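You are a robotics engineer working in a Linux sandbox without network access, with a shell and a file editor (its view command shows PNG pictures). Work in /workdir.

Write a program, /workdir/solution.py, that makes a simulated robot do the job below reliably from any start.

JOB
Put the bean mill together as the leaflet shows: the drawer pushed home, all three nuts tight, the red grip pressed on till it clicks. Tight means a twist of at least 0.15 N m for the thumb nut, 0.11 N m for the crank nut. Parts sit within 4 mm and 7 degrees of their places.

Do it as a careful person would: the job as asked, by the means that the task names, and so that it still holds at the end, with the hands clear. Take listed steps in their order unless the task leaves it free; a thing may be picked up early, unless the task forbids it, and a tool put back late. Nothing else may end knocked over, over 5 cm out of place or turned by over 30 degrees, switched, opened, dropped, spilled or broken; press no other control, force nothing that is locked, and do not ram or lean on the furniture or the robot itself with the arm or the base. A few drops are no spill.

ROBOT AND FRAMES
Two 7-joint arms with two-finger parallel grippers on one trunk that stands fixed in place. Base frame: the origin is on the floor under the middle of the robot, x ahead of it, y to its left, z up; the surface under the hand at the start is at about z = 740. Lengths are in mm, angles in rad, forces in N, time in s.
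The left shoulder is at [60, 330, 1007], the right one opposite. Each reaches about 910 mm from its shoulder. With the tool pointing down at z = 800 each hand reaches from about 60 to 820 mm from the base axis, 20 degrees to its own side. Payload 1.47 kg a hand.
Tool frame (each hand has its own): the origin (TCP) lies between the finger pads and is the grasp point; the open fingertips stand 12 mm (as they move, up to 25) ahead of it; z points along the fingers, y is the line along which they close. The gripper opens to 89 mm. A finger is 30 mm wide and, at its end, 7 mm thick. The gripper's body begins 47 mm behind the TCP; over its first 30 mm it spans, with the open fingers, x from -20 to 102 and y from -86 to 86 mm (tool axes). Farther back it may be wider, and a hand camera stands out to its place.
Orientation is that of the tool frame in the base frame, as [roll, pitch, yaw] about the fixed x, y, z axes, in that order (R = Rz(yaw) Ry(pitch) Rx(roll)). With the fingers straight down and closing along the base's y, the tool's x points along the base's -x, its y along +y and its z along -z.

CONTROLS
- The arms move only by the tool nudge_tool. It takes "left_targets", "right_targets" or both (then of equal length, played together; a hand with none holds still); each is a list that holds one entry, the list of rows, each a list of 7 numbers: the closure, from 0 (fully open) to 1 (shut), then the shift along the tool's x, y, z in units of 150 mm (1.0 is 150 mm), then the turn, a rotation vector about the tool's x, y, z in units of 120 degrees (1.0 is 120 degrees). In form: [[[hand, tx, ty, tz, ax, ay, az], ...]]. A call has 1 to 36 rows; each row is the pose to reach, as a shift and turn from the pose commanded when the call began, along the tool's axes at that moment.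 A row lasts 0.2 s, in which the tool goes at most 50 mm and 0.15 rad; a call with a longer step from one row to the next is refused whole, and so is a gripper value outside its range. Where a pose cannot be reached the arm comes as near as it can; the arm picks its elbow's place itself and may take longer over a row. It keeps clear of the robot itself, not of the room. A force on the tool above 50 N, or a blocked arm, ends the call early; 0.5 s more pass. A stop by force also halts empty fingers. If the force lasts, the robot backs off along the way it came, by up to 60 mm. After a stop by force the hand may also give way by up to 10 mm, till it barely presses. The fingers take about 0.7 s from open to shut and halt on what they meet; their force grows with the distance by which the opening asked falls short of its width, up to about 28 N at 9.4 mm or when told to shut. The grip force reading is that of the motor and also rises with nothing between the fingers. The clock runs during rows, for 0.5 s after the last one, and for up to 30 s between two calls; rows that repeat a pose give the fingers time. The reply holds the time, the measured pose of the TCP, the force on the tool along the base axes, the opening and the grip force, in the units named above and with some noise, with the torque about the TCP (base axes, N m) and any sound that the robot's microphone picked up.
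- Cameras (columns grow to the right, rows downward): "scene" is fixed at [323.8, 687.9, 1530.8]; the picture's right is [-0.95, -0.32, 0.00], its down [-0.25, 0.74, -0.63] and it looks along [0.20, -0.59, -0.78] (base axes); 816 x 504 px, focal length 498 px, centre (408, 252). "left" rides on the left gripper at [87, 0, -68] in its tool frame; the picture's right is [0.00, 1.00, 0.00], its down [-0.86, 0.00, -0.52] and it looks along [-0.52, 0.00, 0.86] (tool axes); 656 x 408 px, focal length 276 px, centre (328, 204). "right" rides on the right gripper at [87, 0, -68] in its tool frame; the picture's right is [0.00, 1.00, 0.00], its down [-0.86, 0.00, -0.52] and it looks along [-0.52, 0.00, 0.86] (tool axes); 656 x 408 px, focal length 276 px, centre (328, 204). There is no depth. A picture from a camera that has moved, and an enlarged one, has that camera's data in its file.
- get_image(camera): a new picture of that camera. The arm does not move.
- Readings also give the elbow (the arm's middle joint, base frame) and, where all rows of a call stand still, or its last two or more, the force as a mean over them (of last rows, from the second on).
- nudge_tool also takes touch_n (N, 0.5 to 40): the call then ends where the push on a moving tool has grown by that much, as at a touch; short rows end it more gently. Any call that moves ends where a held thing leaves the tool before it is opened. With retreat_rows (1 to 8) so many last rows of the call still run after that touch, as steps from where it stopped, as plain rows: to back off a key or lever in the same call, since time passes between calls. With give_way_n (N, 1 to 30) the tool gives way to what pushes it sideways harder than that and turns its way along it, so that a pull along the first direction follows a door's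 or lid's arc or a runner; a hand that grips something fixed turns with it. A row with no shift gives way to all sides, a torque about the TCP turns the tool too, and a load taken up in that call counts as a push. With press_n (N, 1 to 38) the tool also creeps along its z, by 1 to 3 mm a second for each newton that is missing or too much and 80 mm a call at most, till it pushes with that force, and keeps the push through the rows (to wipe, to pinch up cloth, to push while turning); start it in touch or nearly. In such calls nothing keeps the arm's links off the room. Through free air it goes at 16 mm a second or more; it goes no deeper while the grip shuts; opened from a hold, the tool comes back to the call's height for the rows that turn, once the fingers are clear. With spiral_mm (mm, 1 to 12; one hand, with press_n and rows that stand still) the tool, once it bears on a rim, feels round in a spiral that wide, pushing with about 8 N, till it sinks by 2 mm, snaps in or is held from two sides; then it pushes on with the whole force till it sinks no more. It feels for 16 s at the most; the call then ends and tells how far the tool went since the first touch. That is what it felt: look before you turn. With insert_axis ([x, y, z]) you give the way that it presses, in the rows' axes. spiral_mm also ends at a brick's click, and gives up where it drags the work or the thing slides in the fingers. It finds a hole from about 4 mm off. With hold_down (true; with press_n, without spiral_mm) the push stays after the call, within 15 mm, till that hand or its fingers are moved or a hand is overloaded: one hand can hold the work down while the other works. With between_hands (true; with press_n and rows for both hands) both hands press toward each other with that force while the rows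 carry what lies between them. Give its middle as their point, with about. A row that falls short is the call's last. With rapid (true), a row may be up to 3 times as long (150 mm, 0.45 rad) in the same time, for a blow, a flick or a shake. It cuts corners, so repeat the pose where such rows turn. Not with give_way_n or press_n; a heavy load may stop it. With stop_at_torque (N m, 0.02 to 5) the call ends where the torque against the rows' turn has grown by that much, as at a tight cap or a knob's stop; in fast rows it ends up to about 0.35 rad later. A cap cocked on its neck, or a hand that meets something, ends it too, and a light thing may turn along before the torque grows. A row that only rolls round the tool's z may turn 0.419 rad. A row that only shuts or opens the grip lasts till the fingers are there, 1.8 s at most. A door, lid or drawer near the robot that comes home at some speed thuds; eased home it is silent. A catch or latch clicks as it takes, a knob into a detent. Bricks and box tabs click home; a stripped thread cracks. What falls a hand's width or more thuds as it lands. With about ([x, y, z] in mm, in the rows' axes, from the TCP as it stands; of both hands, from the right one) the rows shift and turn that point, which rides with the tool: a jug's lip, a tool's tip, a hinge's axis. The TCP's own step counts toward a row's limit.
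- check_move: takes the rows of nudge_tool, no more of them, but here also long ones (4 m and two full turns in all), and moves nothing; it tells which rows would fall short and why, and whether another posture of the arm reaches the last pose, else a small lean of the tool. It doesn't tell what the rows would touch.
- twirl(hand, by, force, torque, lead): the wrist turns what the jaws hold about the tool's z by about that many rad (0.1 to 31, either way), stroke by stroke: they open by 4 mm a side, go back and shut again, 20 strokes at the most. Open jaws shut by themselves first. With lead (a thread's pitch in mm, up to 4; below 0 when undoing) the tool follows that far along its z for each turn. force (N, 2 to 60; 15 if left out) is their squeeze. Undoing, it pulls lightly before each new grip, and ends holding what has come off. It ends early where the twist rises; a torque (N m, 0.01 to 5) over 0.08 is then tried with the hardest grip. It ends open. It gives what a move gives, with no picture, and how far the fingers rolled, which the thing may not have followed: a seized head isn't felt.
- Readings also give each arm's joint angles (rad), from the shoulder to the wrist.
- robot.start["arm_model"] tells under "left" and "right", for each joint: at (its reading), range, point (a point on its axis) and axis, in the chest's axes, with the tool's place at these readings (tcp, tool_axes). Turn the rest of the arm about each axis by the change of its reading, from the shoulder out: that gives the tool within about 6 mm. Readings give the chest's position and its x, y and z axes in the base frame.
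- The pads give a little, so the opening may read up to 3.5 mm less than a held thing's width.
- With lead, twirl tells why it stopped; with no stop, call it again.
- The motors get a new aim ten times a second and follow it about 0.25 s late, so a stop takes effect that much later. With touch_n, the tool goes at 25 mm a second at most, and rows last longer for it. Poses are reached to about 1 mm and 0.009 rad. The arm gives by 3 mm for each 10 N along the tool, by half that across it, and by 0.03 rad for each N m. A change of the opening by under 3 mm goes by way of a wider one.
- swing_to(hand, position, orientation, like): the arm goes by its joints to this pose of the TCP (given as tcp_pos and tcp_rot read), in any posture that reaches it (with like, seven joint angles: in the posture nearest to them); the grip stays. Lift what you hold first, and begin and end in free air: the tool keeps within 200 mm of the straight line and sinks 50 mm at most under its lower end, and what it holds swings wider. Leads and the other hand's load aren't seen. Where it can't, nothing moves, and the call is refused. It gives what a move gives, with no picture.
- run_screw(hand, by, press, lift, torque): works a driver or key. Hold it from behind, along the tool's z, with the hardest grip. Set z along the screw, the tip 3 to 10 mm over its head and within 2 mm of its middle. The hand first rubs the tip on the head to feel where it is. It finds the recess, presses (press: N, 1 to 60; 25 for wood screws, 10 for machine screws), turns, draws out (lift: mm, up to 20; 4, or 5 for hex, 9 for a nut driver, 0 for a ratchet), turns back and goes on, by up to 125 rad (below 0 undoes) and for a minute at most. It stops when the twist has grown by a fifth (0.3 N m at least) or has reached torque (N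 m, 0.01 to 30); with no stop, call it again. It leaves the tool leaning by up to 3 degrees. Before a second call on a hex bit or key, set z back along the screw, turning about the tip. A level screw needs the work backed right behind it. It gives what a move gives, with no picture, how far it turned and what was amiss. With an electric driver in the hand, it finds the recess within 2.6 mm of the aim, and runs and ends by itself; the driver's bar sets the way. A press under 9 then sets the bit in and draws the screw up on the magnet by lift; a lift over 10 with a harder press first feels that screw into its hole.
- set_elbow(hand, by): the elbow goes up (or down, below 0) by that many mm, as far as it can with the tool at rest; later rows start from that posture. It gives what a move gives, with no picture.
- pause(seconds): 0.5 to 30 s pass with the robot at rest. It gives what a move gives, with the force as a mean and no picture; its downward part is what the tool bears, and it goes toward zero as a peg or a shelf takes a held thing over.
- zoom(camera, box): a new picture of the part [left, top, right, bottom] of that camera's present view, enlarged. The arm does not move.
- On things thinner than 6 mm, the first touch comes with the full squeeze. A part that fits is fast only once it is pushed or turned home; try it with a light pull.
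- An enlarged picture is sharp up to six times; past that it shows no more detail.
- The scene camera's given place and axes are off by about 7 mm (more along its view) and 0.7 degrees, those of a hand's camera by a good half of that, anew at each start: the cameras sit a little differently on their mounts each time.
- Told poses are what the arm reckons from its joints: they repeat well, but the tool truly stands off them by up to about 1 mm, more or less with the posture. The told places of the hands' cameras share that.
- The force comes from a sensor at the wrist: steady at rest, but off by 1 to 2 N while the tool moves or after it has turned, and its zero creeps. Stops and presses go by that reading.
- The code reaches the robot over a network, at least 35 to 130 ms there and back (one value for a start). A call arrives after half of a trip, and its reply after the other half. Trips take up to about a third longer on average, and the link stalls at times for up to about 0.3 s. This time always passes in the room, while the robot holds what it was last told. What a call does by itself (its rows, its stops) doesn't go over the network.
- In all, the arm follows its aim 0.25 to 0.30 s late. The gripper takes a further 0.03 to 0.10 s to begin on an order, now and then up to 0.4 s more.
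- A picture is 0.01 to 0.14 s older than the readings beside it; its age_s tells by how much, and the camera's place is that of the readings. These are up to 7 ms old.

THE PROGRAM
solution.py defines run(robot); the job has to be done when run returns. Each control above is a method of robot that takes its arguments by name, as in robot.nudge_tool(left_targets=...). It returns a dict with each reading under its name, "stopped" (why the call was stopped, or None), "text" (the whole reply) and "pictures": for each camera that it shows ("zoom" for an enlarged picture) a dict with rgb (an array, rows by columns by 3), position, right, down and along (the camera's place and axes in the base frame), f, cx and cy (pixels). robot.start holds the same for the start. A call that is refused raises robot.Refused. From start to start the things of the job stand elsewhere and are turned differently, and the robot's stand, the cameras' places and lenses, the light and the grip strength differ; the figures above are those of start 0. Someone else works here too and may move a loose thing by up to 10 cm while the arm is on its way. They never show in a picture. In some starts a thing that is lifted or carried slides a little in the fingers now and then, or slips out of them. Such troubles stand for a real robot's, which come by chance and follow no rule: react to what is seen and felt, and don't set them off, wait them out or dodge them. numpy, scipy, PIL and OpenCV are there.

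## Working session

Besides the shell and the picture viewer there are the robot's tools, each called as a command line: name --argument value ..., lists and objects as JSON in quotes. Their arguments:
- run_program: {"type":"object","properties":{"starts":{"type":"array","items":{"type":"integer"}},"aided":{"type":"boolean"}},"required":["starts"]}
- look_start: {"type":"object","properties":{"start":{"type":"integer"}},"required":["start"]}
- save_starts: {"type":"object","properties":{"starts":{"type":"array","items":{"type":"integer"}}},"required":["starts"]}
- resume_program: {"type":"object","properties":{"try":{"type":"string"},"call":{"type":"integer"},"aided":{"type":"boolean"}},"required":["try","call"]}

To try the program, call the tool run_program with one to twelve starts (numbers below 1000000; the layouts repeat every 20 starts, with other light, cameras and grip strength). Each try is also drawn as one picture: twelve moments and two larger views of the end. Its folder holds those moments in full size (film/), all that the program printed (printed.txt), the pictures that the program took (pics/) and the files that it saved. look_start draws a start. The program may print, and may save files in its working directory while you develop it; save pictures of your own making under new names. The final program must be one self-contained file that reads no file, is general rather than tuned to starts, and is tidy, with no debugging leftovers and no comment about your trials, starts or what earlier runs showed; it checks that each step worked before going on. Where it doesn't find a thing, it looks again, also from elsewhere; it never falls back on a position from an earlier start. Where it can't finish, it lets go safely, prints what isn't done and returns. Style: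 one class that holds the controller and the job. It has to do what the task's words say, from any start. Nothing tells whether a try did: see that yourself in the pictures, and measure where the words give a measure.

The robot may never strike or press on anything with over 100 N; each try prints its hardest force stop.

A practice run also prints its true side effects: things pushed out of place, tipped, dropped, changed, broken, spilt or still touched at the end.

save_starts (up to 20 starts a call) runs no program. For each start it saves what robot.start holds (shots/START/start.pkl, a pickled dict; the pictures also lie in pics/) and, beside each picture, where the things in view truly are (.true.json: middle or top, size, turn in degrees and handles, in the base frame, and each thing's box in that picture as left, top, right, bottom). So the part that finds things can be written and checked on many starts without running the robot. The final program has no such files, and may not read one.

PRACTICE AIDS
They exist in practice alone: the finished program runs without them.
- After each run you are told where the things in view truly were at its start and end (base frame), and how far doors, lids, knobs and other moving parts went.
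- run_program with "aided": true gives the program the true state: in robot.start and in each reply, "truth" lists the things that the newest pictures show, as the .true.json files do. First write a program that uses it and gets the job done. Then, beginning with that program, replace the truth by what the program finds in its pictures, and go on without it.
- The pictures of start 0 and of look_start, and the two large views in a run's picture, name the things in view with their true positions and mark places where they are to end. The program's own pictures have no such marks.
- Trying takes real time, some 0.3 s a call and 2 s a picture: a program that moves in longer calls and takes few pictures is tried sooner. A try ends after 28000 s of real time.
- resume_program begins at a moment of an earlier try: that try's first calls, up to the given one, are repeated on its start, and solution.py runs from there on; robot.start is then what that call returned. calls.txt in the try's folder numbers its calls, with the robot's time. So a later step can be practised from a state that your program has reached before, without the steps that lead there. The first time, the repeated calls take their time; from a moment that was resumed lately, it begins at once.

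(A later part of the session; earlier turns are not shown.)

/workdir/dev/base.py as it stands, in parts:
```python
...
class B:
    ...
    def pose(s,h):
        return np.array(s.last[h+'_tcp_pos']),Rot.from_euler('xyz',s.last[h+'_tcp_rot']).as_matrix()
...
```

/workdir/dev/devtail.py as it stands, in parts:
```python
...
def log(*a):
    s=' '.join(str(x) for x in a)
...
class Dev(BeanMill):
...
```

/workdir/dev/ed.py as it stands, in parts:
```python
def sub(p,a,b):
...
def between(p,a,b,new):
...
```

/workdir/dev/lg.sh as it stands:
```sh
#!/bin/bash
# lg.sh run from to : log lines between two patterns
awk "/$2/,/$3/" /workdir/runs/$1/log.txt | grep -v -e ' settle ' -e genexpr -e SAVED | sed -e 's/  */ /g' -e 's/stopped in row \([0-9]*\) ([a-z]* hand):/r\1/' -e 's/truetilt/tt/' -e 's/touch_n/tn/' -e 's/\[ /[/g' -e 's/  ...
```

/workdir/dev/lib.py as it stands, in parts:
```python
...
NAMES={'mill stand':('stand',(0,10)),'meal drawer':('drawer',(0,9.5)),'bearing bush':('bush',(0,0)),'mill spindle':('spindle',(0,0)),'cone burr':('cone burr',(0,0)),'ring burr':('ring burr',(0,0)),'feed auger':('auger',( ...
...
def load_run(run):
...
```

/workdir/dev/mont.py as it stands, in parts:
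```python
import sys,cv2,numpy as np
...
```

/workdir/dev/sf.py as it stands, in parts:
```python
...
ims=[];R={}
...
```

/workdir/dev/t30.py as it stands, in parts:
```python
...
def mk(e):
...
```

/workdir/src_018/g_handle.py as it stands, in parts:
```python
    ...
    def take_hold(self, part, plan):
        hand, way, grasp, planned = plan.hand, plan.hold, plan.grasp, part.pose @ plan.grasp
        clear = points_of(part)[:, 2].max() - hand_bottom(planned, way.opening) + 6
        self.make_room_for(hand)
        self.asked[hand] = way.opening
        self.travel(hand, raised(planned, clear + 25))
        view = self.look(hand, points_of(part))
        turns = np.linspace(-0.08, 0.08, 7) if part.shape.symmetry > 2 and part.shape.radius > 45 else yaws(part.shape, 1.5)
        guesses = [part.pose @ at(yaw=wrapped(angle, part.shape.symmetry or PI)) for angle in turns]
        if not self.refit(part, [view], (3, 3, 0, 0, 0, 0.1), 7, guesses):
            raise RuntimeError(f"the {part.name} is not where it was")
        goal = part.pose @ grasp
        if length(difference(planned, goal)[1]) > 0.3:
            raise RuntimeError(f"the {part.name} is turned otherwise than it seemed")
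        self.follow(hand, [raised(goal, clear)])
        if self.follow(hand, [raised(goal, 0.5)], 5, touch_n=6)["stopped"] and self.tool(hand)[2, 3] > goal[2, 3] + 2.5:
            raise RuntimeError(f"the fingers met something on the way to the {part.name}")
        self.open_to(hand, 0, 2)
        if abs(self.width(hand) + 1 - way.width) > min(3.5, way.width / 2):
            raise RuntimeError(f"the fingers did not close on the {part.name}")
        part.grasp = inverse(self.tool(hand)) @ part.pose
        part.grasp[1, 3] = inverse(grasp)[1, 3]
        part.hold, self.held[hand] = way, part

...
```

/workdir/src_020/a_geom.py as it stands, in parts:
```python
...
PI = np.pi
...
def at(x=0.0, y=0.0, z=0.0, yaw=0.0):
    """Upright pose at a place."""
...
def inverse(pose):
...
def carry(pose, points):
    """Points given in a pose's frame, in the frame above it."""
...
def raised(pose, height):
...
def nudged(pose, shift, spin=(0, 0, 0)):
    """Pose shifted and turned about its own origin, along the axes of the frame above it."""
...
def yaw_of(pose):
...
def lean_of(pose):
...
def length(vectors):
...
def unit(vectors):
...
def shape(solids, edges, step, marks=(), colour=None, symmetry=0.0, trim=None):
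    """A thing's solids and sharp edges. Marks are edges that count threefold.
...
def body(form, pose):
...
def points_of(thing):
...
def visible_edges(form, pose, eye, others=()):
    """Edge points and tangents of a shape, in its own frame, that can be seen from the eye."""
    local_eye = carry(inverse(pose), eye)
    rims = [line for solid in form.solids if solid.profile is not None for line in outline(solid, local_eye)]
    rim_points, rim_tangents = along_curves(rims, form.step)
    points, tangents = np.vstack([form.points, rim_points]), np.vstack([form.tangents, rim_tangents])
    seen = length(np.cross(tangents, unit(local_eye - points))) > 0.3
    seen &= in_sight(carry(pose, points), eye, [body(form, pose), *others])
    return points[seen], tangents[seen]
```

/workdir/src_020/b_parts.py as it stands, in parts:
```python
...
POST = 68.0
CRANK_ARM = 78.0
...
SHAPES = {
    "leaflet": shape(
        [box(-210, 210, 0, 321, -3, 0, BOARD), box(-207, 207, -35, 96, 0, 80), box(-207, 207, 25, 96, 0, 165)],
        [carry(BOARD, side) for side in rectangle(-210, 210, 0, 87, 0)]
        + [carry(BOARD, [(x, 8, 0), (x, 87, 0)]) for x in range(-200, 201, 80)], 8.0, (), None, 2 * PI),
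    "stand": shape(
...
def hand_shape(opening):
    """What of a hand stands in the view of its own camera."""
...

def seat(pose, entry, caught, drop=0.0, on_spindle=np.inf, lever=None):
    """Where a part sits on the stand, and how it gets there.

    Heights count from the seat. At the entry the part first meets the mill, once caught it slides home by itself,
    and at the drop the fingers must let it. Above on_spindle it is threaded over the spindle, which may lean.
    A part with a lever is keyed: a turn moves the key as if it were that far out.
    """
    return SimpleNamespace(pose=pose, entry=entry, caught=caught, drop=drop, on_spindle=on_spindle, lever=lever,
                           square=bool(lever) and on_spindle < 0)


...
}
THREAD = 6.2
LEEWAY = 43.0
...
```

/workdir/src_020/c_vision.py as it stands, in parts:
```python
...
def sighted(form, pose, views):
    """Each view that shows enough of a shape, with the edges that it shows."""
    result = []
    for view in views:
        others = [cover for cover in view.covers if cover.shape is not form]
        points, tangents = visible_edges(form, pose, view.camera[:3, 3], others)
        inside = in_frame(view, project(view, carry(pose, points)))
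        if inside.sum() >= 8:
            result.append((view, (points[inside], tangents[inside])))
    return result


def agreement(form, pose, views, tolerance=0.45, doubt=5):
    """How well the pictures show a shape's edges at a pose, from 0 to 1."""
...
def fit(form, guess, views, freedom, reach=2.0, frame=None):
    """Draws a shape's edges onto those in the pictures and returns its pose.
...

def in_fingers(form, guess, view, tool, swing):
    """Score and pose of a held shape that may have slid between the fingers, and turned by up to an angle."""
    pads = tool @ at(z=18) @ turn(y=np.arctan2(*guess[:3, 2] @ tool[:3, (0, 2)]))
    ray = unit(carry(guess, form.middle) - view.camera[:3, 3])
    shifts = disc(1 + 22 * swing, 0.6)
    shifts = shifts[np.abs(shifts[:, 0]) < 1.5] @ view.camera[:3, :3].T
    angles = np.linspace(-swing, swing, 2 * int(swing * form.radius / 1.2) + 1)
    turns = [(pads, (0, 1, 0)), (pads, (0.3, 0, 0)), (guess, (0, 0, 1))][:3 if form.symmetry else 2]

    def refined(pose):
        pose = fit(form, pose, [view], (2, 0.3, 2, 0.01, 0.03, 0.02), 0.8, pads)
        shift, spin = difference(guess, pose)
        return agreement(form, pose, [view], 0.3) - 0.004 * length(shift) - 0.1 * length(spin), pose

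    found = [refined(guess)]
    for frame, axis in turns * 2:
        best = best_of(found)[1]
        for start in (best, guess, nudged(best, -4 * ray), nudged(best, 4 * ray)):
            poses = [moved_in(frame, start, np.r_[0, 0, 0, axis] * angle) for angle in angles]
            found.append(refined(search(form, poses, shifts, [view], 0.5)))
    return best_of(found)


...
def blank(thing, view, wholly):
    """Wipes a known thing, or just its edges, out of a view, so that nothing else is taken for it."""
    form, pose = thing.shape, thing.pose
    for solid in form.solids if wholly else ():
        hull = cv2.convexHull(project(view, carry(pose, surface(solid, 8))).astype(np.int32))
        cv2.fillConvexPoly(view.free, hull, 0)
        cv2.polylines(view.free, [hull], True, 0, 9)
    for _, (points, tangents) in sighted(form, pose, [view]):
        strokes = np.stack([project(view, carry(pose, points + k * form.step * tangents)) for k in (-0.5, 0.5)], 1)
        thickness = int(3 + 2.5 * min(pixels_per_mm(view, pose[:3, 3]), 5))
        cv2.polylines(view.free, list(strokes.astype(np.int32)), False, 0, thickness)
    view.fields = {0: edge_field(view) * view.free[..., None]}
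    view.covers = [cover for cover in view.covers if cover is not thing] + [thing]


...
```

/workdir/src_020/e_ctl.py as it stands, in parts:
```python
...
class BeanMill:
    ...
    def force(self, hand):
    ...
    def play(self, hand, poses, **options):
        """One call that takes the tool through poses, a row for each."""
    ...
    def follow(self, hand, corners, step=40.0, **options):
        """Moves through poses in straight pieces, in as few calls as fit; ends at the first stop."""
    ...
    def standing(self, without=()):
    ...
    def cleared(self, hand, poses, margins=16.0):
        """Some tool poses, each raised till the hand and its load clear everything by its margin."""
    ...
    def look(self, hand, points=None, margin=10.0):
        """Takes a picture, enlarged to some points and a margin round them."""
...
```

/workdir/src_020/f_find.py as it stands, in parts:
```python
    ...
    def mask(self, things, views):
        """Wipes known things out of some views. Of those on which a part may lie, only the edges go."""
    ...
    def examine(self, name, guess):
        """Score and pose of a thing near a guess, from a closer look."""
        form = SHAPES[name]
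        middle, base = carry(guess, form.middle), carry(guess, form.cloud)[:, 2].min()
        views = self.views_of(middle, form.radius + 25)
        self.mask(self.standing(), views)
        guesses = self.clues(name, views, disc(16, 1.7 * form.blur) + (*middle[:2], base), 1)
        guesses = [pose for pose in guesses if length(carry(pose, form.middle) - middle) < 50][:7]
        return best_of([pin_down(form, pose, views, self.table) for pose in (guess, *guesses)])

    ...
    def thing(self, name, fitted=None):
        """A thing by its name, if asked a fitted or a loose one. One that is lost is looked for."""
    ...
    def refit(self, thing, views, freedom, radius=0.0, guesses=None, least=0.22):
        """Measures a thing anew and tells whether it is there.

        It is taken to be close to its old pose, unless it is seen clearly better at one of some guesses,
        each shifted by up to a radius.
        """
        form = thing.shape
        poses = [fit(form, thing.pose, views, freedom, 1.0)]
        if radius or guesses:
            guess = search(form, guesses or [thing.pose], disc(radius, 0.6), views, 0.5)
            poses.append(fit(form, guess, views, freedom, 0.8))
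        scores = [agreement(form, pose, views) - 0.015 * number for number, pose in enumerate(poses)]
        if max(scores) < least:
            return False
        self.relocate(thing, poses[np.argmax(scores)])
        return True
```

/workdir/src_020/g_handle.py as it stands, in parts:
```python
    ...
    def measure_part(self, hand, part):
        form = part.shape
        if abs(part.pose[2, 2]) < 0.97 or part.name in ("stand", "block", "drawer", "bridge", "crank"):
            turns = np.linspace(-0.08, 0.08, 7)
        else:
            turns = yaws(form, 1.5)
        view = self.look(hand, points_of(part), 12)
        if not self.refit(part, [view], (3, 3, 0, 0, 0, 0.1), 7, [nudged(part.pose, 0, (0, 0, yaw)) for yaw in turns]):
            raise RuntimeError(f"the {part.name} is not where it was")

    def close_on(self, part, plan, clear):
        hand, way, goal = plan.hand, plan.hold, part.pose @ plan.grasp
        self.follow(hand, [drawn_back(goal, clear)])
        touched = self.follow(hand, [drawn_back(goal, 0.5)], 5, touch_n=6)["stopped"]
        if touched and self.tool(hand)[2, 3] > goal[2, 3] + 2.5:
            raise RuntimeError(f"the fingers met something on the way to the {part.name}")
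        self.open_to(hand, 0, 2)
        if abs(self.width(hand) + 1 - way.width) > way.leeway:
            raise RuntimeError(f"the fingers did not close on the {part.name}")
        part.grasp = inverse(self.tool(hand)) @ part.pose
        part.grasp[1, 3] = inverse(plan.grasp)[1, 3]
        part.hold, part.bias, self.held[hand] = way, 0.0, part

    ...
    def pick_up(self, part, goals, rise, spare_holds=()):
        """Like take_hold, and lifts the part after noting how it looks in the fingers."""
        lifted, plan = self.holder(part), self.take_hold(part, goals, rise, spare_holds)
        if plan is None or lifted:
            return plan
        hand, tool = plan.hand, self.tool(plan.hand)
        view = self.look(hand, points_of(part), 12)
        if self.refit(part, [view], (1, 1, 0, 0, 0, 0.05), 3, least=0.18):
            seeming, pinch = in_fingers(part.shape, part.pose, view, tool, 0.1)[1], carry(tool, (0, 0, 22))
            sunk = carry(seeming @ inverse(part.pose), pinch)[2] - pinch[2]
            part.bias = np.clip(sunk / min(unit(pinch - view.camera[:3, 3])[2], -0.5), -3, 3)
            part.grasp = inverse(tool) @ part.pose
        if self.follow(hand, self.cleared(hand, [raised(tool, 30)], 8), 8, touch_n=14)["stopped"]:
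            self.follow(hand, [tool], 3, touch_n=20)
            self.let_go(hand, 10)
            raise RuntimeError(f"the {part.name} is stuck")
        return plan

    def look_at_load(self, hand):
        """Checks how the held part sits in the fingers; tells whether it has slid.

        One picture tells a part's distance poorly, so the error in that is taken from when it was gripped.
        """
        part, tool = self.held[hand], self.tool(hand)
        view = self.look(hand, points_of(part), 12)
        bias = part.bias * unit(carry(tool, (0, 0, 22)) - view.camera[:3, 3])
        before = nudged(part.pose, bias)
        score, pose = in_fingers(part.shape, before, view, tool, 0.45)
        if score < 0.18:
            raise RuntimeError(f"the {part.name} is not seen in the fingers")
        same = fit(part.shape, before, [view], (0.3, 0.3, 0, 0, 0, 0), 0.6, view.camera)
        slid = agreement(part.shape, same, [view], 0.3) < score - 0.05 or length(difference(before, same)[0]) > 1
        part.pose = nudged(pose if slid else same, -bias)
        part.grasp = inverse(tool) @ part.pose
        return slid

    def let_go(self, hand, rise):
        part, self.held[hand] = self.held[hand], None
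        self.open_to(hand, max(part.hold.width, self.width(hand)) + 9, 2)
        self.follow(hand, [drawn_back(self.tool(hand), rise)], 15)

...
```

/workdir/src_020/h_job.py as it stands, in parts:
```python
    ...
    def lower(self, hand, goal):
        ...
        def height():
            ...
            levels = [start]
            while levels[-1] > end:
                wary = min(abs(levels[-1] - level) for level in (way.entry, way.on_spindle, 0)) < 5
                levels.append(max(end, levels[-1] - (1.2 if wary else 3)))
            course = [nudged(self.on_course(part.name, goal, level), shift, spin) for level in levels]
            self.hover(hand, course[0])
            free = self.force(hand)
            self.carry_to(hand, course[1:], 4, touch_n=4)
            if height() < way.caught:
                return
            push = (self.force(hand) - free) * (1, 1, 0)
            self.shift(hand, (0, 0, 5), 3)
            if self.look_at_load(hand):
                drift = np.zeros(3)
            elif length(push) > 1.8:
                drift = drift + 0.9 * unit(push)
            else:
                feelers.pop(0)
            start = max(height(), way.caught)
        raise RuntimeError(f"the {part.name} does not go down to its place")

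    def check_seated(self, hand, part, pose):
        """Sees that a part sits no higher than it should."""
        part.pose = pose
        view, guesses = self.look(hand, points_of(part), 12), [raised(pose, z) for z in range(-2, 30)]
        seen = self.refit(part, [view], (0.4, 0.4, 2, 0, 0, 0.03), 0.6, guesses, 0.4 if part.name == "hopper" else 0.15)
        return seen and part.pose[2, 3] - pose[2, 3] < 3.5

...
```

View /tmp/a.png

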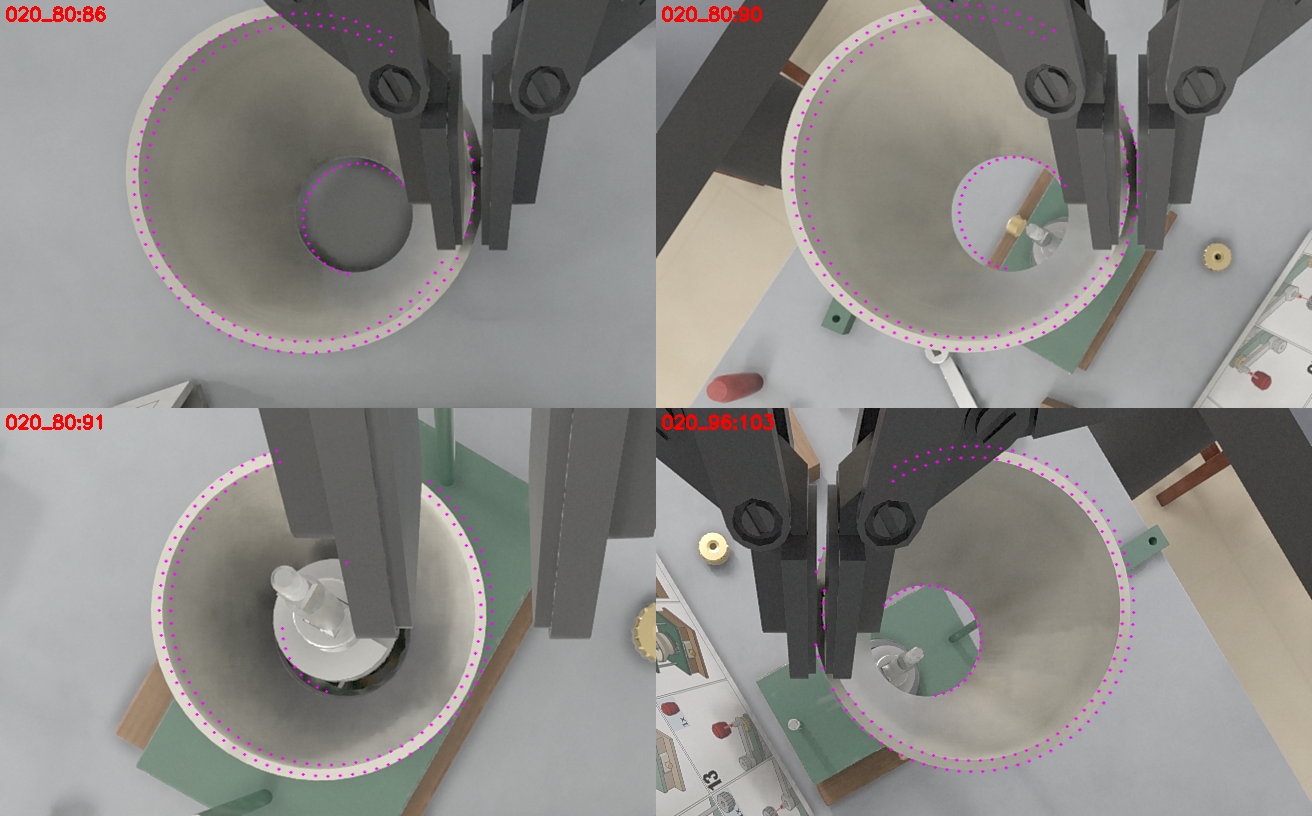

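```bash
cd /workdir/dev; cat > t35.py <<'E'
exec(open('/workdir/dev/lib.py').read())
import collections
def E(name,pose,truth):
    T=[t for t in truth if t['name'] in NAMES and NAMES[t['name']][0]==name]
    if not T: return np.full(3,np.nan)
    t=min(T,key=lambda t:length(t['centre']-pose[:3,3]))
    return carry(pose,(*-np.array(NAMES[t['name']][1]),SHAPES[name].height/2))-t['centre']
R=[]
for run in sorted(glob.glob('/workdir/runs/020*')):
    V,view,fits,_=load_run(run);pick=None
    for f in fits:
        e=V[f['pics'][-1]]
        if f['name']=='stand' and f['where']!='examine': ref=E('stand',f['pose'],e['truth'])*(1,1,0)
        if f['where']=='pick_up': pick=f
        if f['where']=='aim' and f['held'] and pick:
            n=f['name'];form=SHAPES[n];e0=V[pick['pics'][0]];v0,v=view(e0),view(e)
            for w,q in((v0,e0),(v,e)): w.covers=[body(hand_shape(q['width']),q['tool'])]+(w.covers[1:] if w is v0 else [])
            mv=e['tool']@inverse(e0['tool'])
            a=mv@pick['before'];b=mv@pick['pose'];s0,c=in_fingers(form,pick['pose'],v0,e0['tool'],.1);s,d=in_fingers(form,a,v,e['tool'],.45)
            X=np.array([(E(n,p,e['truth'])-ref)@at(yaw=yaw_of(e['tool']))[:3,:3] for p in(a,b,mv@c,d,f['pose'])])
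            R.append((run[-2:],n,X,s0,s));pick=None
pickle.dump(R,open('/tmp/r35.pkl','wb'))
E
OMP_NUM_THREADS=1 python3 t35.py; cat > t35b.py <<'E'
import pickle,numpy as np
np.set_printoptions(suppress=True,precision=1,linewidth=200)
R=pickle.load(open('/tmp/r35.pkl','rb'))
for n in dict.fromkeys(r[1] for r in R):
    X=np.array([r[2] for r in R if r[1]==n and r[0] not in('80','86','96','97','99')])
    print(f'{n:10}',' | '.join(f'{k} {np.nanmean(X[:,i],0)}±{np.nanstd(X[:,i],0)}' for i,k in enumerate(['close','refit','seem','raw','now'])).replace('[ ','[').replace('  ',' '))
E
python3 t35b.py
```

```text
Still running in the background as job /tmp/bash_jobs.1000/8cb414e30c60 (pid 7322).
```

```bash
cat /tmp/bash_jobs.1000/8cb414e30c60/std*; pgrep -f t32.py
```

```text
bush       close [0.5 -0.1 -0.1]±[0.5 0.7 0.3] | refit [0.3 -0.1 -0.1]±[0.4 0.5 0.3] | seem [0.1 -0.1 -0.4]±[0.7 0.6 0.5] | raw [0.5 -0.2 0.3]±[1.1 0.3 0.7] | now [0.2 -0.2 -0. ]±[0.3 0.3 0.3]
ring burr  close [0.3 0.5 0.1]±[0.6 0.2 0.5] | refit [0.3 0.3 0.1]±[0.6 0.3 0.5] | seem [-0.1 0.3 -0.1]±[0.6 0.3 0.6] | raw [0.  0.4 -0.3]±[0.7 0.3 0.6] | now [0.5 0.4 0.1]±[0.5 0.3 0.5]
spindle    close [0.6 -0.1 0.1]±[0.5 0.6 0.5] | refit [0. -0.4 0.1]±[0.6 0.9 0.5] | seem [-0.9 -0.3 -2.4]±[0.7 0.9 1.3] | raw [-0.1 -0.1 -0.7]±[0.6 0.4 1.2] | now [0.6 -0.1 0.4]±[1.2 0.4 1.3]
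cone burr  close [0.3 0.3 -0.1]±[1.1 0.9 0.3] | refit [0.5 0. -0.1]±[1. 0.7 0.3] | seem [0.3 0. -0.2]±[1.2 0.7 0.4] | raw [0.3 0.2 -0.3]±[1.1 0.4 0.8] | now [0.6 0.1 -0.1]±[0.9 0.5 0.4]
auger      close [0.9 0.5 0.3]±[0.6 0.6 0.3] | refit [0.8 0.3 0.3]±[0.7 0.4 0.3] | seem [0.1 0.3 -0.3]±[0.9 0.4 0.5] | raw [0.1 0.4 -0.6]±[0.8 0.5 0.7] | now [0.8 0.3 0. ]±[0.7 0.4 0.3]
hopper     close [2.2 0.3 -1.4]±[2.4 1. 0.9] | refit [1.2 -0.1 -1.5]±[1.9 0.9 0.9] | seem [1.1 -0.5 -0.2]±[1.4 0.8 0.8] | raw [0.6 -0.2 0.1]±[0.5 0.9 0.5] | now [0.4 -0.2 -0.3]±[0.6 1.2 1. ]
bridge     close [0.2 0.3 -0. ]±[1.7 0.9 0.4] | refit [0.1 0.2 -0. ]±[1.5 0.6 0.4] | seem [-0.1 0.2 -0.2]±[1.6 0.6 0.5] | raw [0.3 0.2 -0. ]±[1.6 0.6 0.6] | now [0.1 0.2 -0.1]±[1.5 0.5 0.3]
thumb nut  close [-0.2 -0.6 0. ]±[0.8 1. 0.3] | refit [-0.2 -0.7 0. ]±[1. 1.2 0.3] | seem [-0.6 -0.7 -0.6]±[0.8 1.1 0.4] | raw [-0.7 -0.5 -0.6]±[0.5 0.7 0.5] | now [-0.3 -0.5 -0.2]±[0.7 0.7 0.7]
crank      close [0.1 0.1 0. ]±[1.3 0.7 0.5] | refit [-0.  0.3 0. ]±[1.5 1.2 0.5] | seem [-0.6 0.2 0. ]±[1.6 1.3 0.7] | raw [-1.  0. -0.4]±[1.1 0.4 1.1] | now [-0.5 0.1 -0.4]±[1.1 0.4 0.6]
crank nut  close [-0.2 -0.1 -0.1]±[1. 1.1 0.4] | refit [-0.5 0.2 -0.1]±[1.1 1.2 0.4] | seem [-0.6 0.2 -0.3]±[1.1 1.2 0.5] | raw [-0.4 0.1 -0.2]±[0.9 0.9 0.7] | now [-0.3 0. -0.1]±[0.8 0.9 0.4]
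grip       close [0.6 -0.1 -0.4]±[0.9 1.5 0.3] | refit [0.7 -0.1 -0.4]±[1. 1.6 0.3] | seem [0.8 -0.1 -0.5]±[1.5 1.6 0.6] | raw [0.7 -0. -0.4]±[1.1 1.4 0.7] | now [0.8 -0. -0.3]±[0.9 1.4 0.8]
7122
7123
```

```bash
cd /workdir; sed -n '209,212p' runs/020_start95/calls.txt | cut -c1-100; grep -n '#209 \|#211 ' runs/020_start95/log.txt | cut -c1-60; cat > /tmp/e.py <<'E'
exec(open('/workdir/dev/ed.py').read())
between('src/g_handle.py','''        view = self.look(hand, points_of(part), 12)
        if self.refit(part, [view], (1, 1, 0''','''        if self.follow(hand, self.cleared(hand, [raised(tool, 30)]''','')
sub('src/g_handle.py','''Like take_hold, and lifts the part after noting how it looks in the fingers.''','Like take_hold, and lifts the part.')
between('src/g_handle.py','    def look_at_load','    def let_go','''    def look_at_load(self, hand):
        """Checks how the held part sits in the fingers; tells whether it has slid."""
        part, tool = self.held[hand], self.tool(hand)
        view = self.look(hand, points_of(part), 12)
        score, pose = in_fingers(part.shape, part.pose, view, tool)
        if score < 0.18:
            raise RuntimeError(f"the {part.name} is not seen in the fingers")
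        same = fit(part.shape, part.pose, [view], (0.5, 0.5, 0, 0, 0, 0), 1.0, view.camera)
        slid = agreement(part.shape, same, [view], 0.3) < score - 0.06
        part.pose = pose if slid else same
        part.grasp = inverse(tool) @ part.pose
        return slid

''')
sub('src/g_handle.py','part.hold, part.bias, self.held[hand] = way, 0.0, part','part.hold, self.held[hand] = way, part')
sub('src/c_vision.py','def in_fingers(form, guess, view, tool, swing):','def in_fingers(form, guess, view, tool, swing=0.45):')
between('src/b_parts.py','def seat(','THREAD = ','''def seat(pose, entry, caught, drop=0.0, on_spindle=np.inf, lever=None, spiral=None):
    """Where a part sits on the stand, and how it gets there.

    Heights count from the seat. At the entry the part first meets the mill, once caught it slides home by itself,
    and at the drop the fingers must let it. Above on_spindle it is threaded over the spindle, which may lean.
    A part with a lever is keyed: a turn moves the key as if it were that far out.
    One with a spiral may be rubbed round that widely to find its hole.
    """
    return SimpleNamespace(pose=pose, entry=entry, caught=caught, drop=drop, on_spindle=on_spindle, lever=lever,
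                           spiral=spiral, square=bool(lever) and on_spindle < 0)


SEATS = {
    "drawer": seat(at(0, -6.5, 15), 0, 0),
    "bush": seat(at(z=50), 12, 6, spiral=4),
    "ring burr": seat(at(z=62), 8, 4, lever=30),
    "spindle": seat(at(z=51), 20, 7, spiral=5),
    "cone burr": seat(at(z=71), 127, 50, 39, -9, 14),
    "auger": seat(at(z=99), 99, 20, 7, -9, 14),
    "hopper": seat(at(z=82), 116, 3.5, 0, 9),
    "bridge": seat(at(z=140), 58, 5, 0, 28, 68, spiral=3),
    "thumb nut": seat(at(POST, 0, 156), 10, 4, spiral=4),
    "crank": seat(at(z=172.2), 26, 4.5, 0, -9, 14),
    "crank nut": seat(at(z=190), 8, 3.5, 0, -9, spiral=4),
    "grip": seat(at(CRANK_ARM, 0, 177), 19, 9, spiral=4),
}
''')
sub('src/h_job.py','''            if height() < way.caught:
                return
            push = (self.force(hand) - free) * (1, 1, 0)
''','''            push = (self.force(hand) - free) * (1, 1, 0)
            if height() >= way.caught and way.spiral:
                self.play(hand, [self.tool(hand)] * 3, press_n=4, spiral_mm=way.spiral,
                          insert_axis=(-tool[2, :3]).tolist())
            if height() < way.caught:
                return
''')
sub('src/h_job.py','''        seen = self.refit(part, [view], (0.4, 0.4, 2, 0, 0, 0.03), 0.6, guesses, 0.4 if part.name == "hopper" else 0.15)
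''','''        least = 0.4 if part.name == "hopper" else 0.15
        seen = self.refit(part, [view], (0.4, 0.4, 2, 0, 0, 0.03), part.shape.radius / 22, guesses, least)
''')
E
python3 /tmp/e.py; cat > dev/stress.py <<'E'
_aim=Dev.aim;RNG={}
def aim(self,hand,goal):
    _aim(self,hand,goal);part=self.held[hand]
    r=RNG.setdefault(0,np.random.default_rng(int(abs(self.thing('stand').pose[0,3])*100)))
    a=r.uniform(0,2*PI);d=r.uniform(1.2,3)*np.array([np.cos(a),np.sin(a),0]);log(' STRESS',d)
    part.pose=nudged(part.pose,d);part.grasp=inverse(self.tool(hand))@part.pose
Dev.aim=aim
E
echo 'STOP=14' > /tmp/stop.py; ./resume.sh 020_start95 210 dev/stress.py /tmp/stop.py
```

```text
209 466.6 s nudge_tool
210 466.8 s zoom
211 473.1 s nudge_tool
212 474.3 s nudge_tool
231:  #209 t467 let_go l [ 501.2  184.6 1034.2] w14.8 F[-0.1
236:  #211 t473 travel l [582.6 -53.8 843.2] w36.0 F[0.2 0.4
2055 solution.py
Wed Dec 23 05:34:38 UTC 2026
```

resume_program --try "020_start95" --call 210 --aided true

```text
start 95: the program ran to its end; ended at 844 s after 130 calls; force stops 0; side effects: none; picture: runs/021_start95/film.png
truly, at the start (base frame, mm): mill stand middle [521.0, 151.0, 823.0], turned -88.0 degrees; meal drawer middle [397.0, 345.0, 756.0], turned 167.0 degrees; bearing bush middle [648.0, 53.0, 750.0], turned 97.0 degrees; mill spindle middle [517.0, -10.0, 817.0], turned -117.0 degrees; cone burr middle [594.0, 338.0, 754.0], turned 47.0 degrees; ring burr middle [488.0, 321.0, 753.0], turned -180.0 degrees; feed auger middle [637.0, 136.0, 756.0], turned 138.0 degrees; bean hopper middle [627.0, 500.0, 769.0], turned 10.0 degrees; bearing bridge middle [387.0, 195.0, 755.0], turned -62.0 degrees; mill crank middle [532.0, -209.0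, 752.0], turned -15.0 degrees; thumb nut middle [331.0, -22.0, 747.0], turned -32.0 degrees; thumb nut middle [643.0, -145.0, 747.0], turned 61.0 degrees; crank nut middle [383.0, 6.0, 748.0], turned -84.0 degrees; crank grip middle [484.0, -134.0, 757.0], turned 119.0 degrees; spindle block middle [506.0, -31.0, 752.0], turned -117.0 degrees; mill leaflet middle [780.0, 118.0, 873.0], turned -90.0 degrees
truly, at the end (base frame, mm): mill stand middle [521.0, 151.0, 823.0], turned -88.0 degrees; meal drawer middle [515.0, 152.0, 771.0], turned -88.0 degrees; bearing bush middle [531.0, 152.0, 800.0], turned -120.0 degrees; mill spindle middle [531.0, 152.0, 864.0], turned -90.0 degrees; cone burr middle [531.0, 152.0, 825.0], turned 0.0 degrees; ring burr middle [531.0, 152.0, 815.0], turned -89.0 degrees; feed auger middle [531.0, 152.0, 855.0], turned 90.0 degrees; bean hopper middle [532.0, 152.0, 851.0], turned 86.0 degrees; bearing bridge middle [531.0, 151.0, 895.0], turned -88.0 degrees; mill crank middle [532.0, -209.0, 752.0], turned -15.0 degrees; thumb nut middle [529.0, 220.0, 903.0], turned -31.0 degrees; thumb nut middle [513.0, 56.0, 753.0], turned -10.0 degrees; crank nut middle [383.0, 6.0, 748.0], turned -84.0 degrees; crank grip middle [484.0, -134.0, 757.0], turned 119.0 degrees; chilli dish middle [353.0, 590.0, 750.0], turned 90.0 degrees; parcel tin middle [468.0, 680.0, 758.0], turned -91.0 degrees
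t601 k13 Trouble: the thumb nut slipped out of the fingers.
t705 k13 Trouble: the thumb nut is not where it was.
t738 k13 Trouble: the thumb nut is not where it was.
t770 k13 Trouble: the thumb nut is not where it was.
t802 k13 Trouble: the thumb nut is not where it was.
t834 k13 Trouble: the thumb nut is not where it was.
t844 k15 Not done: put on the second thumb nut
```

```bash
cd /workdir; grep -e ' lower ' -e STRESS -e '!!' -e check_seated runs/021*/log.txt | sed 's/  */ /g' | cut -c1-330
```

```text
 STRESS [-1.08 2.08 0. ]
 #225 t509 lower l [530.7 151. 940.5] w22.0 F[ 0.3 0. -1.9] touch_n=4 stopped in row 18 (left hand): TOUCH 
 #226 t526 lower l [533.8 151.3 940.5] w22.0 F[-0.5 0.1 2.6] press_n=4 spiral_mm=3 the left tool went since the first touch: [2.3, 0.6, 0.0]
 #227 t527 lower l [534.7 151.1 943.7] w22.0 F[-0.2 0. -2.1] 
 fit bridge in lower pics [6] same 0.46 moved [ 0.7 -0.8 -0.5] [ 0. -0. 0.] -> [533.6 152.1 914. ] yaw 91.4 lean 0.1 ERR [-1.4 2.1 -1. ] yaw -1 truetilt 0
 #231 t546 lower l [529.7 152.4 908.5] w22.0 F[ 0.3 0. -1.9] touch_n=4 stopped in row 22 (left hand): TOUCH 
 fit bridge in check_seated pics [7] ok 0.47 moved [ 0.2 -0.4 -1.3] [0. 0. 0.5] -> [528.7 152.9 877.8] yaw 91.9 lean 0.0 ERR [-2.3 1.9 -2.2] yaw -0 truetilt 0
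 STRESS [-1.45 -2.59 0. ]
 #249 t572 lower l [529. 223.1 935.8] w25.2 F[0. 0.4 0.4] touch_n=4 stopped in row 5 (left hand): TOUCH 
 #250 t578 lower l [527.9 219.5 925.4] w25.2 F[ 0.4 -0.5 0.6] press_n=4 spiral_mm=4 stopped in row 3 (left hand): it sank and bears again, or is held from two sides the left tool went since the first touch: [-1.2, -3.5, -10.3]
 fit thumb nut in check_seated pics [13] ok 0.48 moved [ 0. 0.1 -0.4] [0. 0. 0.] -> [526.8 219.8 894.8] yaw 1.4 lean 0.0 ERR [-2.2 -0.2 -0.7] yaw -0 truetilt 0
!! Trouble: the thumb nut slipped out of the fingers. 
!! Trouble: the thumb nut is not where it was. 
!! Trouble: the thumb nut is not where it was. 
!! Trouble: the thumb nut is not where it was. 
!! Trouble: the thumb nut is not where it was. 
!! Trouble: the thumb nut is not where it was. 
!! Not done: put on the second thumb nut 
```

```bash
cd /workdir; dev/lg.sh 021_start95 'STEP 13' 'not where' 190 | grep -v -e ' travel ' -e hover -e close_on -e open_to | tail -9; cd dev; rm /tmp/a.png; N=$(grep -m1 -o 'measure_part pics \[[0-9]*\] FAILED' ../runs/021_start95/log.txt | tr -dc 0-9); python3 sf.py 021_95:$((N-3)) 021_95:$((N-2)) 021_95:$((N-1)) 021_95:$N; pgrep -f t32.py
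```

```text
 fit grip in look_around pics [15, 16, 17] ok 0.51 moved [2.6 -0.4 0.] [0. 0. -0.] -> [485.3 -133.4 740.] yaw -0.0 lean 0.0 ERR [1.3 0.6 0.] yaw -0 tt 0
 fit block in look_around pics [15, 16, 17] ok 0.68 moved [3.2 -1. 0.] [0. 0. -0.] -> [519.1 -9.4 740.] yaw -117.1 lean 0.0 ERR [2.2 1.2 -0.1] yaw -0 tt 0
 examine thumb nut pics..20 guess [482. 124.1 766.] yaw 174.0 lean 90.0 -> 0.12 [469.8 124.3 745.4] yaw -152.9 lean 74.8 ERR [-50.5 68. -5.6] yaw -0 tt 90
 examine thumb nut pics..23 guess [482.8 90.2 766.] yaw -174.2 lean 90.0 -> 0.27 [476.1 81.8 773.1] yaw -139.2 lean 81.8 ERR [-44.3 25.5 21.2] yaw -0 tt 90
 examine thumb nut pics..26 guess [477.7 91.7 814.] yaw 0.2 lean 90.0 -> 0.33 [482.9 99.5 811.] yaw 166.9 lean 79.6 ERR [-37.5 43.3 59.3] yaw 0 tt 90
 found thumb nut [482.9 99.5 811.] yaw 166.9 lean 79.6
 plan thumb nut 7.1s left cost 1.0 tilt 0.57 goal [430. -20. 751.] yaw -46.1 lean 0.0
 fit thumb nut in measure_part pics [27] FAILED 0.02 moved [0. 0. 0.] [0. 0. 0.] -> [482.9 99.5 811.] yaw 166.9 lean 79.6 ERR [-37.5 43.3 59.3] yaw 0 tt 90
!! Trouble: the thumb nut is not where it was. 
7122
```

View /tmp/a.png

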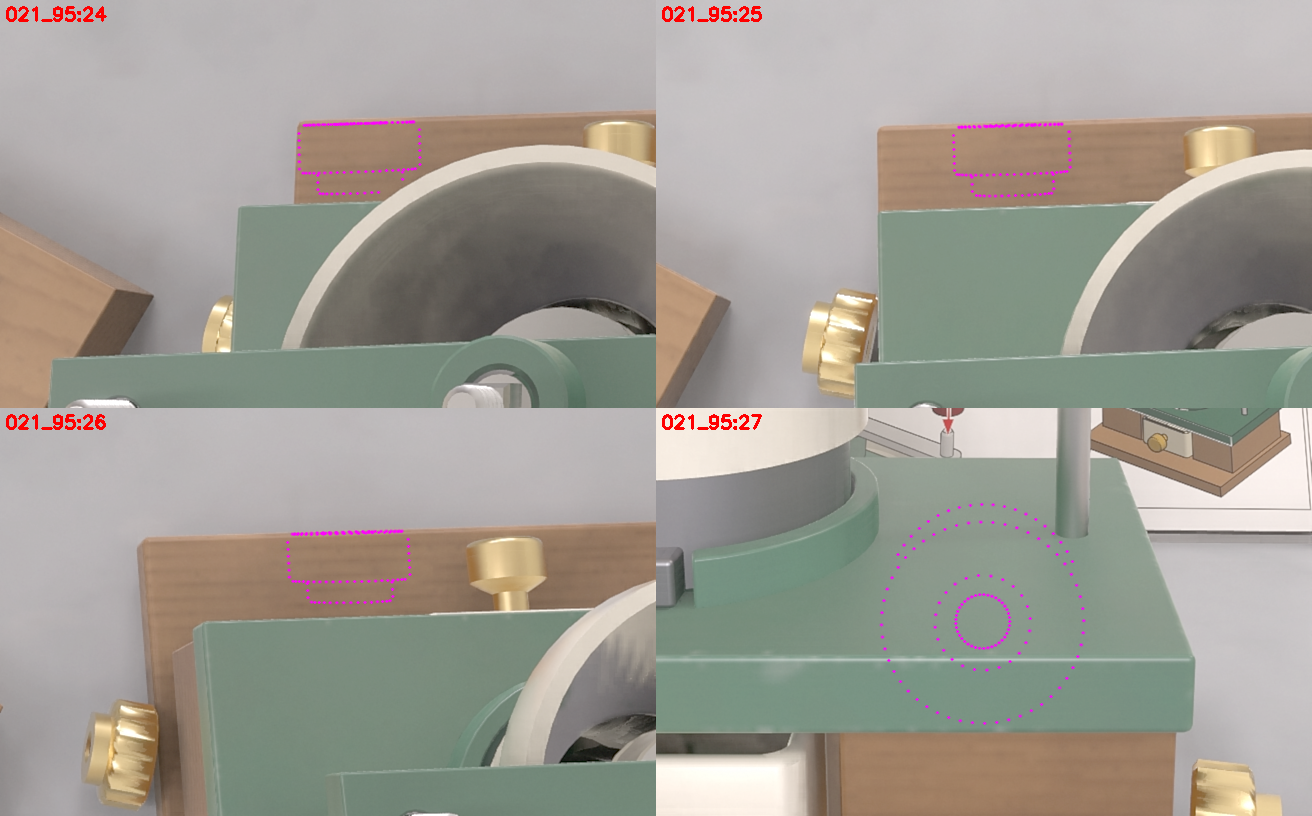

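```bash
cd /workdir; cat > /tmp/e.py <<'E'
exec(open('/workdir/dev/ed.py').read())
sub('src/a_geom.py','''    """Edge points and tangents of a shape, in its own frame, that can be seen from the eye."""
''','''    """Edge points and tangents of a shape, in its own frame, that can be seen from the eye.

    Seen from the side, the edges on a level face fall on one line; that line counts once.
    """
''')
sub('src/a_geom.py','''    return points[seen], tangents[seen]
''','''    seen, ray = np.flatnonzero(seen), unit(local_eye - form.middle)
    if abs(ray[2]) < 0.3:
        cells = np.c_[points[seen] @ unit(np.cross(ray, (0, 0, 1))), points[seen, 2] / 1.5] / form.step
        seen = seen[np.sort(np.unique(cells.round() @ (1, 1000), return_index=True)[1])]
    return points[seen], tangents[seen]
''')
sub('src/c_vision.py','''    form, pose = thing.shape, thing.pose
    for solid''','''    form = thing.shape
    pose = thing.pose if wholly else fit(form, thing.pose, [view], (1.5, 1.5, 0, 0, 0, 0))
    for solid''')
sub('src/f_find.py','''        self.mask(self.standing(), views)
        guesses =''','''        for view in views:
            view.covers.append(body(form, guess))
        self.mask(self.standing(), views)
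        guesses =''')
E
python3 /tmp/e.py; cd dev; cat > t36.py <<'E'
# rescore saved hypotheses
import sys;A=sys.argv[1:];sys.argv[1:]=['x']
exec(open('/workdir/dev/t30.py').read())
OUT=pickle.load(open(A[0],'rb'));R={}
for a,n,name,H in OUT:
    if a not in R: R[a]=load_run(f'/workdir/runs/{a.split("_")[0]}_start{a.split("_")[1]}')
    V,view,fits,_=R[a];form=SHAPES[name];m=mk(V[n]);st=[t for t in m.things if t.name=='stand']
    for t in m.things: t.fitted=t.name in SEATS and t.pose[2,3]>750 and bool(st) and length((t.pose-st[0].pose)[:2,3])<90
    vs=[view(V[i]) for i in (n,n+1,n+2)]
    for v in vs: v.covers=[body(hand_shape(88.9),v.tool),*m.things,body(form,H[0]['g'])]
    m.mask(m.standing(), vs)
    for h in H:
        p=h['p'];h.update(a2=agreement(form,p,vs,.6,1),n2=sum(len(e[0]) for _,e in sighted(form,p,vs)),N2=sum(len(visible_edges(form,p,v.camera[:3,3])[0]) for v in vs))
pickle.dump(OUT,open(A[0]+'2','wb'))
E
while pgrep -f t32.py >/dev/null; do sleep 5; done; export OMP_NUM_THREADS=1; python3 t36.py /tmp/h1.pkl & python3 t36.py /tmp/h2.pkl; wait
```

```text
(no output)
```

```bash
cd /workdir/dev; cat > t37.py <<'E'
exec(open('/workdir/dev/lib.py').read())
O=pickle.load(open('/tmp/h1.pkl2','rb'))+pickle.load(open('/tmp/h2.pkl2','rb'))
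good=lambda h:h['err'][0]<6 and abs(np.degrees(lean_of(h['p']))-h['err'][1])<15
def pen(h): return h['c']+.03*max(-3-h['low'],0)
F={'rel.2':lambda h,f:h['a2']*h['n2']/(h['n2']+h['N2']/5+1)-pen(h),
   'const.33':lambda h,f:h['a2']*h['n2']/(h['n2']+len(f.points)/3)-pen(h),
   'const1':lambda h,f:1.4*h['a2']*h['n2']/(h['n2']+len(f.points))-pen(h),
   'c.33+up':lambda h,f:h['a2']*h['n2']/(h['n2']+len(f.points)/3)-pen(h)+.02*h['p'][2,2]-.006*np.clip(abs(h['low'])-2,0,6),
   'rel+up':lambda h,f:h['a2']*h['n2']/(h['n2']+h['N2']/5+1)-pen(h)+.02*h['p'][2,2]-.006*np.clip(abs(h['low'])-2,0,6)}
for k,fn in F.items():
    M=[];T=[];X=[]
    for a,n,name,H in O:
        f=SHAPES[name];g=[fn(h,f) for h in H if good(h)];b=[(fn(h,f),round(np.degrees(lean_of(h['p']))),round(h['err'][0])) for h in H if not good(h)]
        tag=f'{a[2:]}:{n} {name} tt{H[0]["err"][1]}'
        if g: T.append((round(max(g),2),tag))
        else: X.append((round(max(b)[0],2),tag,max(b)[1:]))
        if g and b: M.append((round(max(g)-max(b)[0],2),tag,max(b)[1:]))
    p=lambda L:'; '.join(' '.join(map(str,x)) for x in L)
    print(k,len(T),'\n margin',p(sorted(M)[:7]),'\n true',p(sorted(T)[:5]),'\n false',p(sorted(X)[::-1][:5]))
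E
python3 t37.py
```

```text
rel.2 80 
 margin -0.08 0_95:87 bridge tt0 (174, 20); -0.07 0_99:120 bridge tt0 (175, 21); -0.06 0_86:117 bridge tt0 (177, 20); -0.04 0_99:92 bridge tt4 (175, 23); -0.01 9_73:70 bush tt90 (77, 9); -0.0 0_86:162 bridge tt0 (175, 5); 0.0 9_77:45 auger tt0 (178, 1) 
 true 0.29 9_73:70 bush tt90; 0.32 0_99:120 bridge tt0; 0.32 0_99:92 bridge tt4; 0.34 0_86:117 bridge tt0; 0.34 0_95:87 bridge tt0 
 false 0.33 0_99:129 bridge tt90 (90, 20); 0.3 9_79:114 crank tt0 (86, 764); 0.29 9_79:117 crank nut tt94 (146, 221); 0.28 0_99:98 bridge tt4 (164, 36); 0.26 9_73:67 spindle tt0 (85, 157)
const.33 80 
 margin -0.04 0_95:87 bridge tt0 (174, 20); -0.03 0_86:117 bridge tt0 (177, 20); -0.03 0_99:120 bridge tt0 (175, 21); -0.01 9_73:70 bush tt90 (77, 9); -0.0 0_99:92 bridge tt4 (175, 23); 0.01 9_79:57 crank tt171 (8, 9); 0.03 0_86:192 bridge tt90 (93, 22) 
 true 0.25 9_73:70 bush tt90; 0.3 0_86:153 bridge tt90; 0.3 0_99:147 bridge tt90; 0.34 0_99:92 bridge tt4; 0.34 9_72:36 thumb nut tt180 
 false 0.3 9_79:117 crank nut tt94 (146, 221); 0.28 9_79:114 crank tt0 (86, 764); 0.27 0_99:98 bridge tt4 (164, 36); 0.26 9_73:67 spindle tt0 (85, 157); 0.24 9_77:53 spindle tt0 (89, 175)
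const1 80 
 margin -0.02 9_79:57 crank tt171 (8, 9); -0.01 9_73:70 bush tt90 (77, 9); -0.0 0_95:87 bridge tt0 (174, 20); 0.01 0_86:117 bridge tt0 (177, 20); 0.01 9_72:103 grip tt0 (175, 3); 0.02 0_99:120 bridge tt0 (175, 21); 0.03 0_86:192 bridge tt90 (93, 22) 
 true 0.2 0_86:153 bridge tt90; 0.2 0_99:147 bridge tt90; 0.22 9_73:70 bush tt90; 0.32 9_77:28 thumb nut tt90; 0.32 9_84:46 thumb nut tt90 
 false 0.28 9_79:114 crank tt0 (86, 764); 0.27 9_73:67 spindle tt0 (85, 157); 0.26 0_99:98 bridge tt4 (164, 36); 0.24 9_79:127 crank nut tt94 (171, 226); 0.24 9_75:28 spindle tt0 (77, 187)
c.33+up 80 
 margin -0.03 9_79:57 crank tt171 (8, 9); -0.0 0_95:87 bridge tt0 (174, 20); 0.01 0_86:117 bridge tt0 (177, 20); 0.01 0_99:120 bridge tt0 (175, 21); 0.02 9_73:70 bush tt90 (77, 9); 0.03 0_86:192 bridge tt90 (93, 22); 0.04 0_99:92 bridge tt4 (175, 23) 
 true 0.25 9_73:70 bush tt90; 0.3 0_86:153 bridge tt90; 0.3 0_99:147 bridge tt90; 0.32 0_99:92 bridge tt4; 0.32 9_72:36 thumb nut tt180 
 false 0.27 9_79:114 crank tt0 (86, 764); 0.24 9_79:117 crank nut tt94 (146, 221); 0.23 9_75:28 spindle tt0 (77, 187); 0.23 9_73:67 spindle tt0 (85, 157); 0.23 9_72:80 auger tt55 (101, 190)
rel+up 80 
 margin -0.04 0_95:87 bridge tt0 (174, 20); -0.03 0_99:120 bridge tt0 (175, 21); -0.02 0_86:117 bridge tt0 (177, 20); -0.02 9_79:57 crank tt171 (8, 9); -0.0 0_99:92 bridge tt4 (175, 23); 0.02 9_73:70 bush tt90 (77, 9); 0.03 0_86:192 bridge tt90 (93, 22) 
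 true 0.29 9_73:70 bush tt90; 0.3 0_99:92 bridge tt4; 0.31 0_99:120 bridge tt0; 0.32 0_95:87 bridge tt0; 0.32 9_72:36 thumb nut tt180 
 false 0.33 0_99:129 bridge tt90 (90, 20); 0.29 9_79:114 crank tt0 (86, 764); 0.26 9_72:80 auger tt55 (101, 190); 0.24 9_79:117 crank nut tt94 (146, 221); 0.23 9_77:53 spindle tt0 (89, 175)
```

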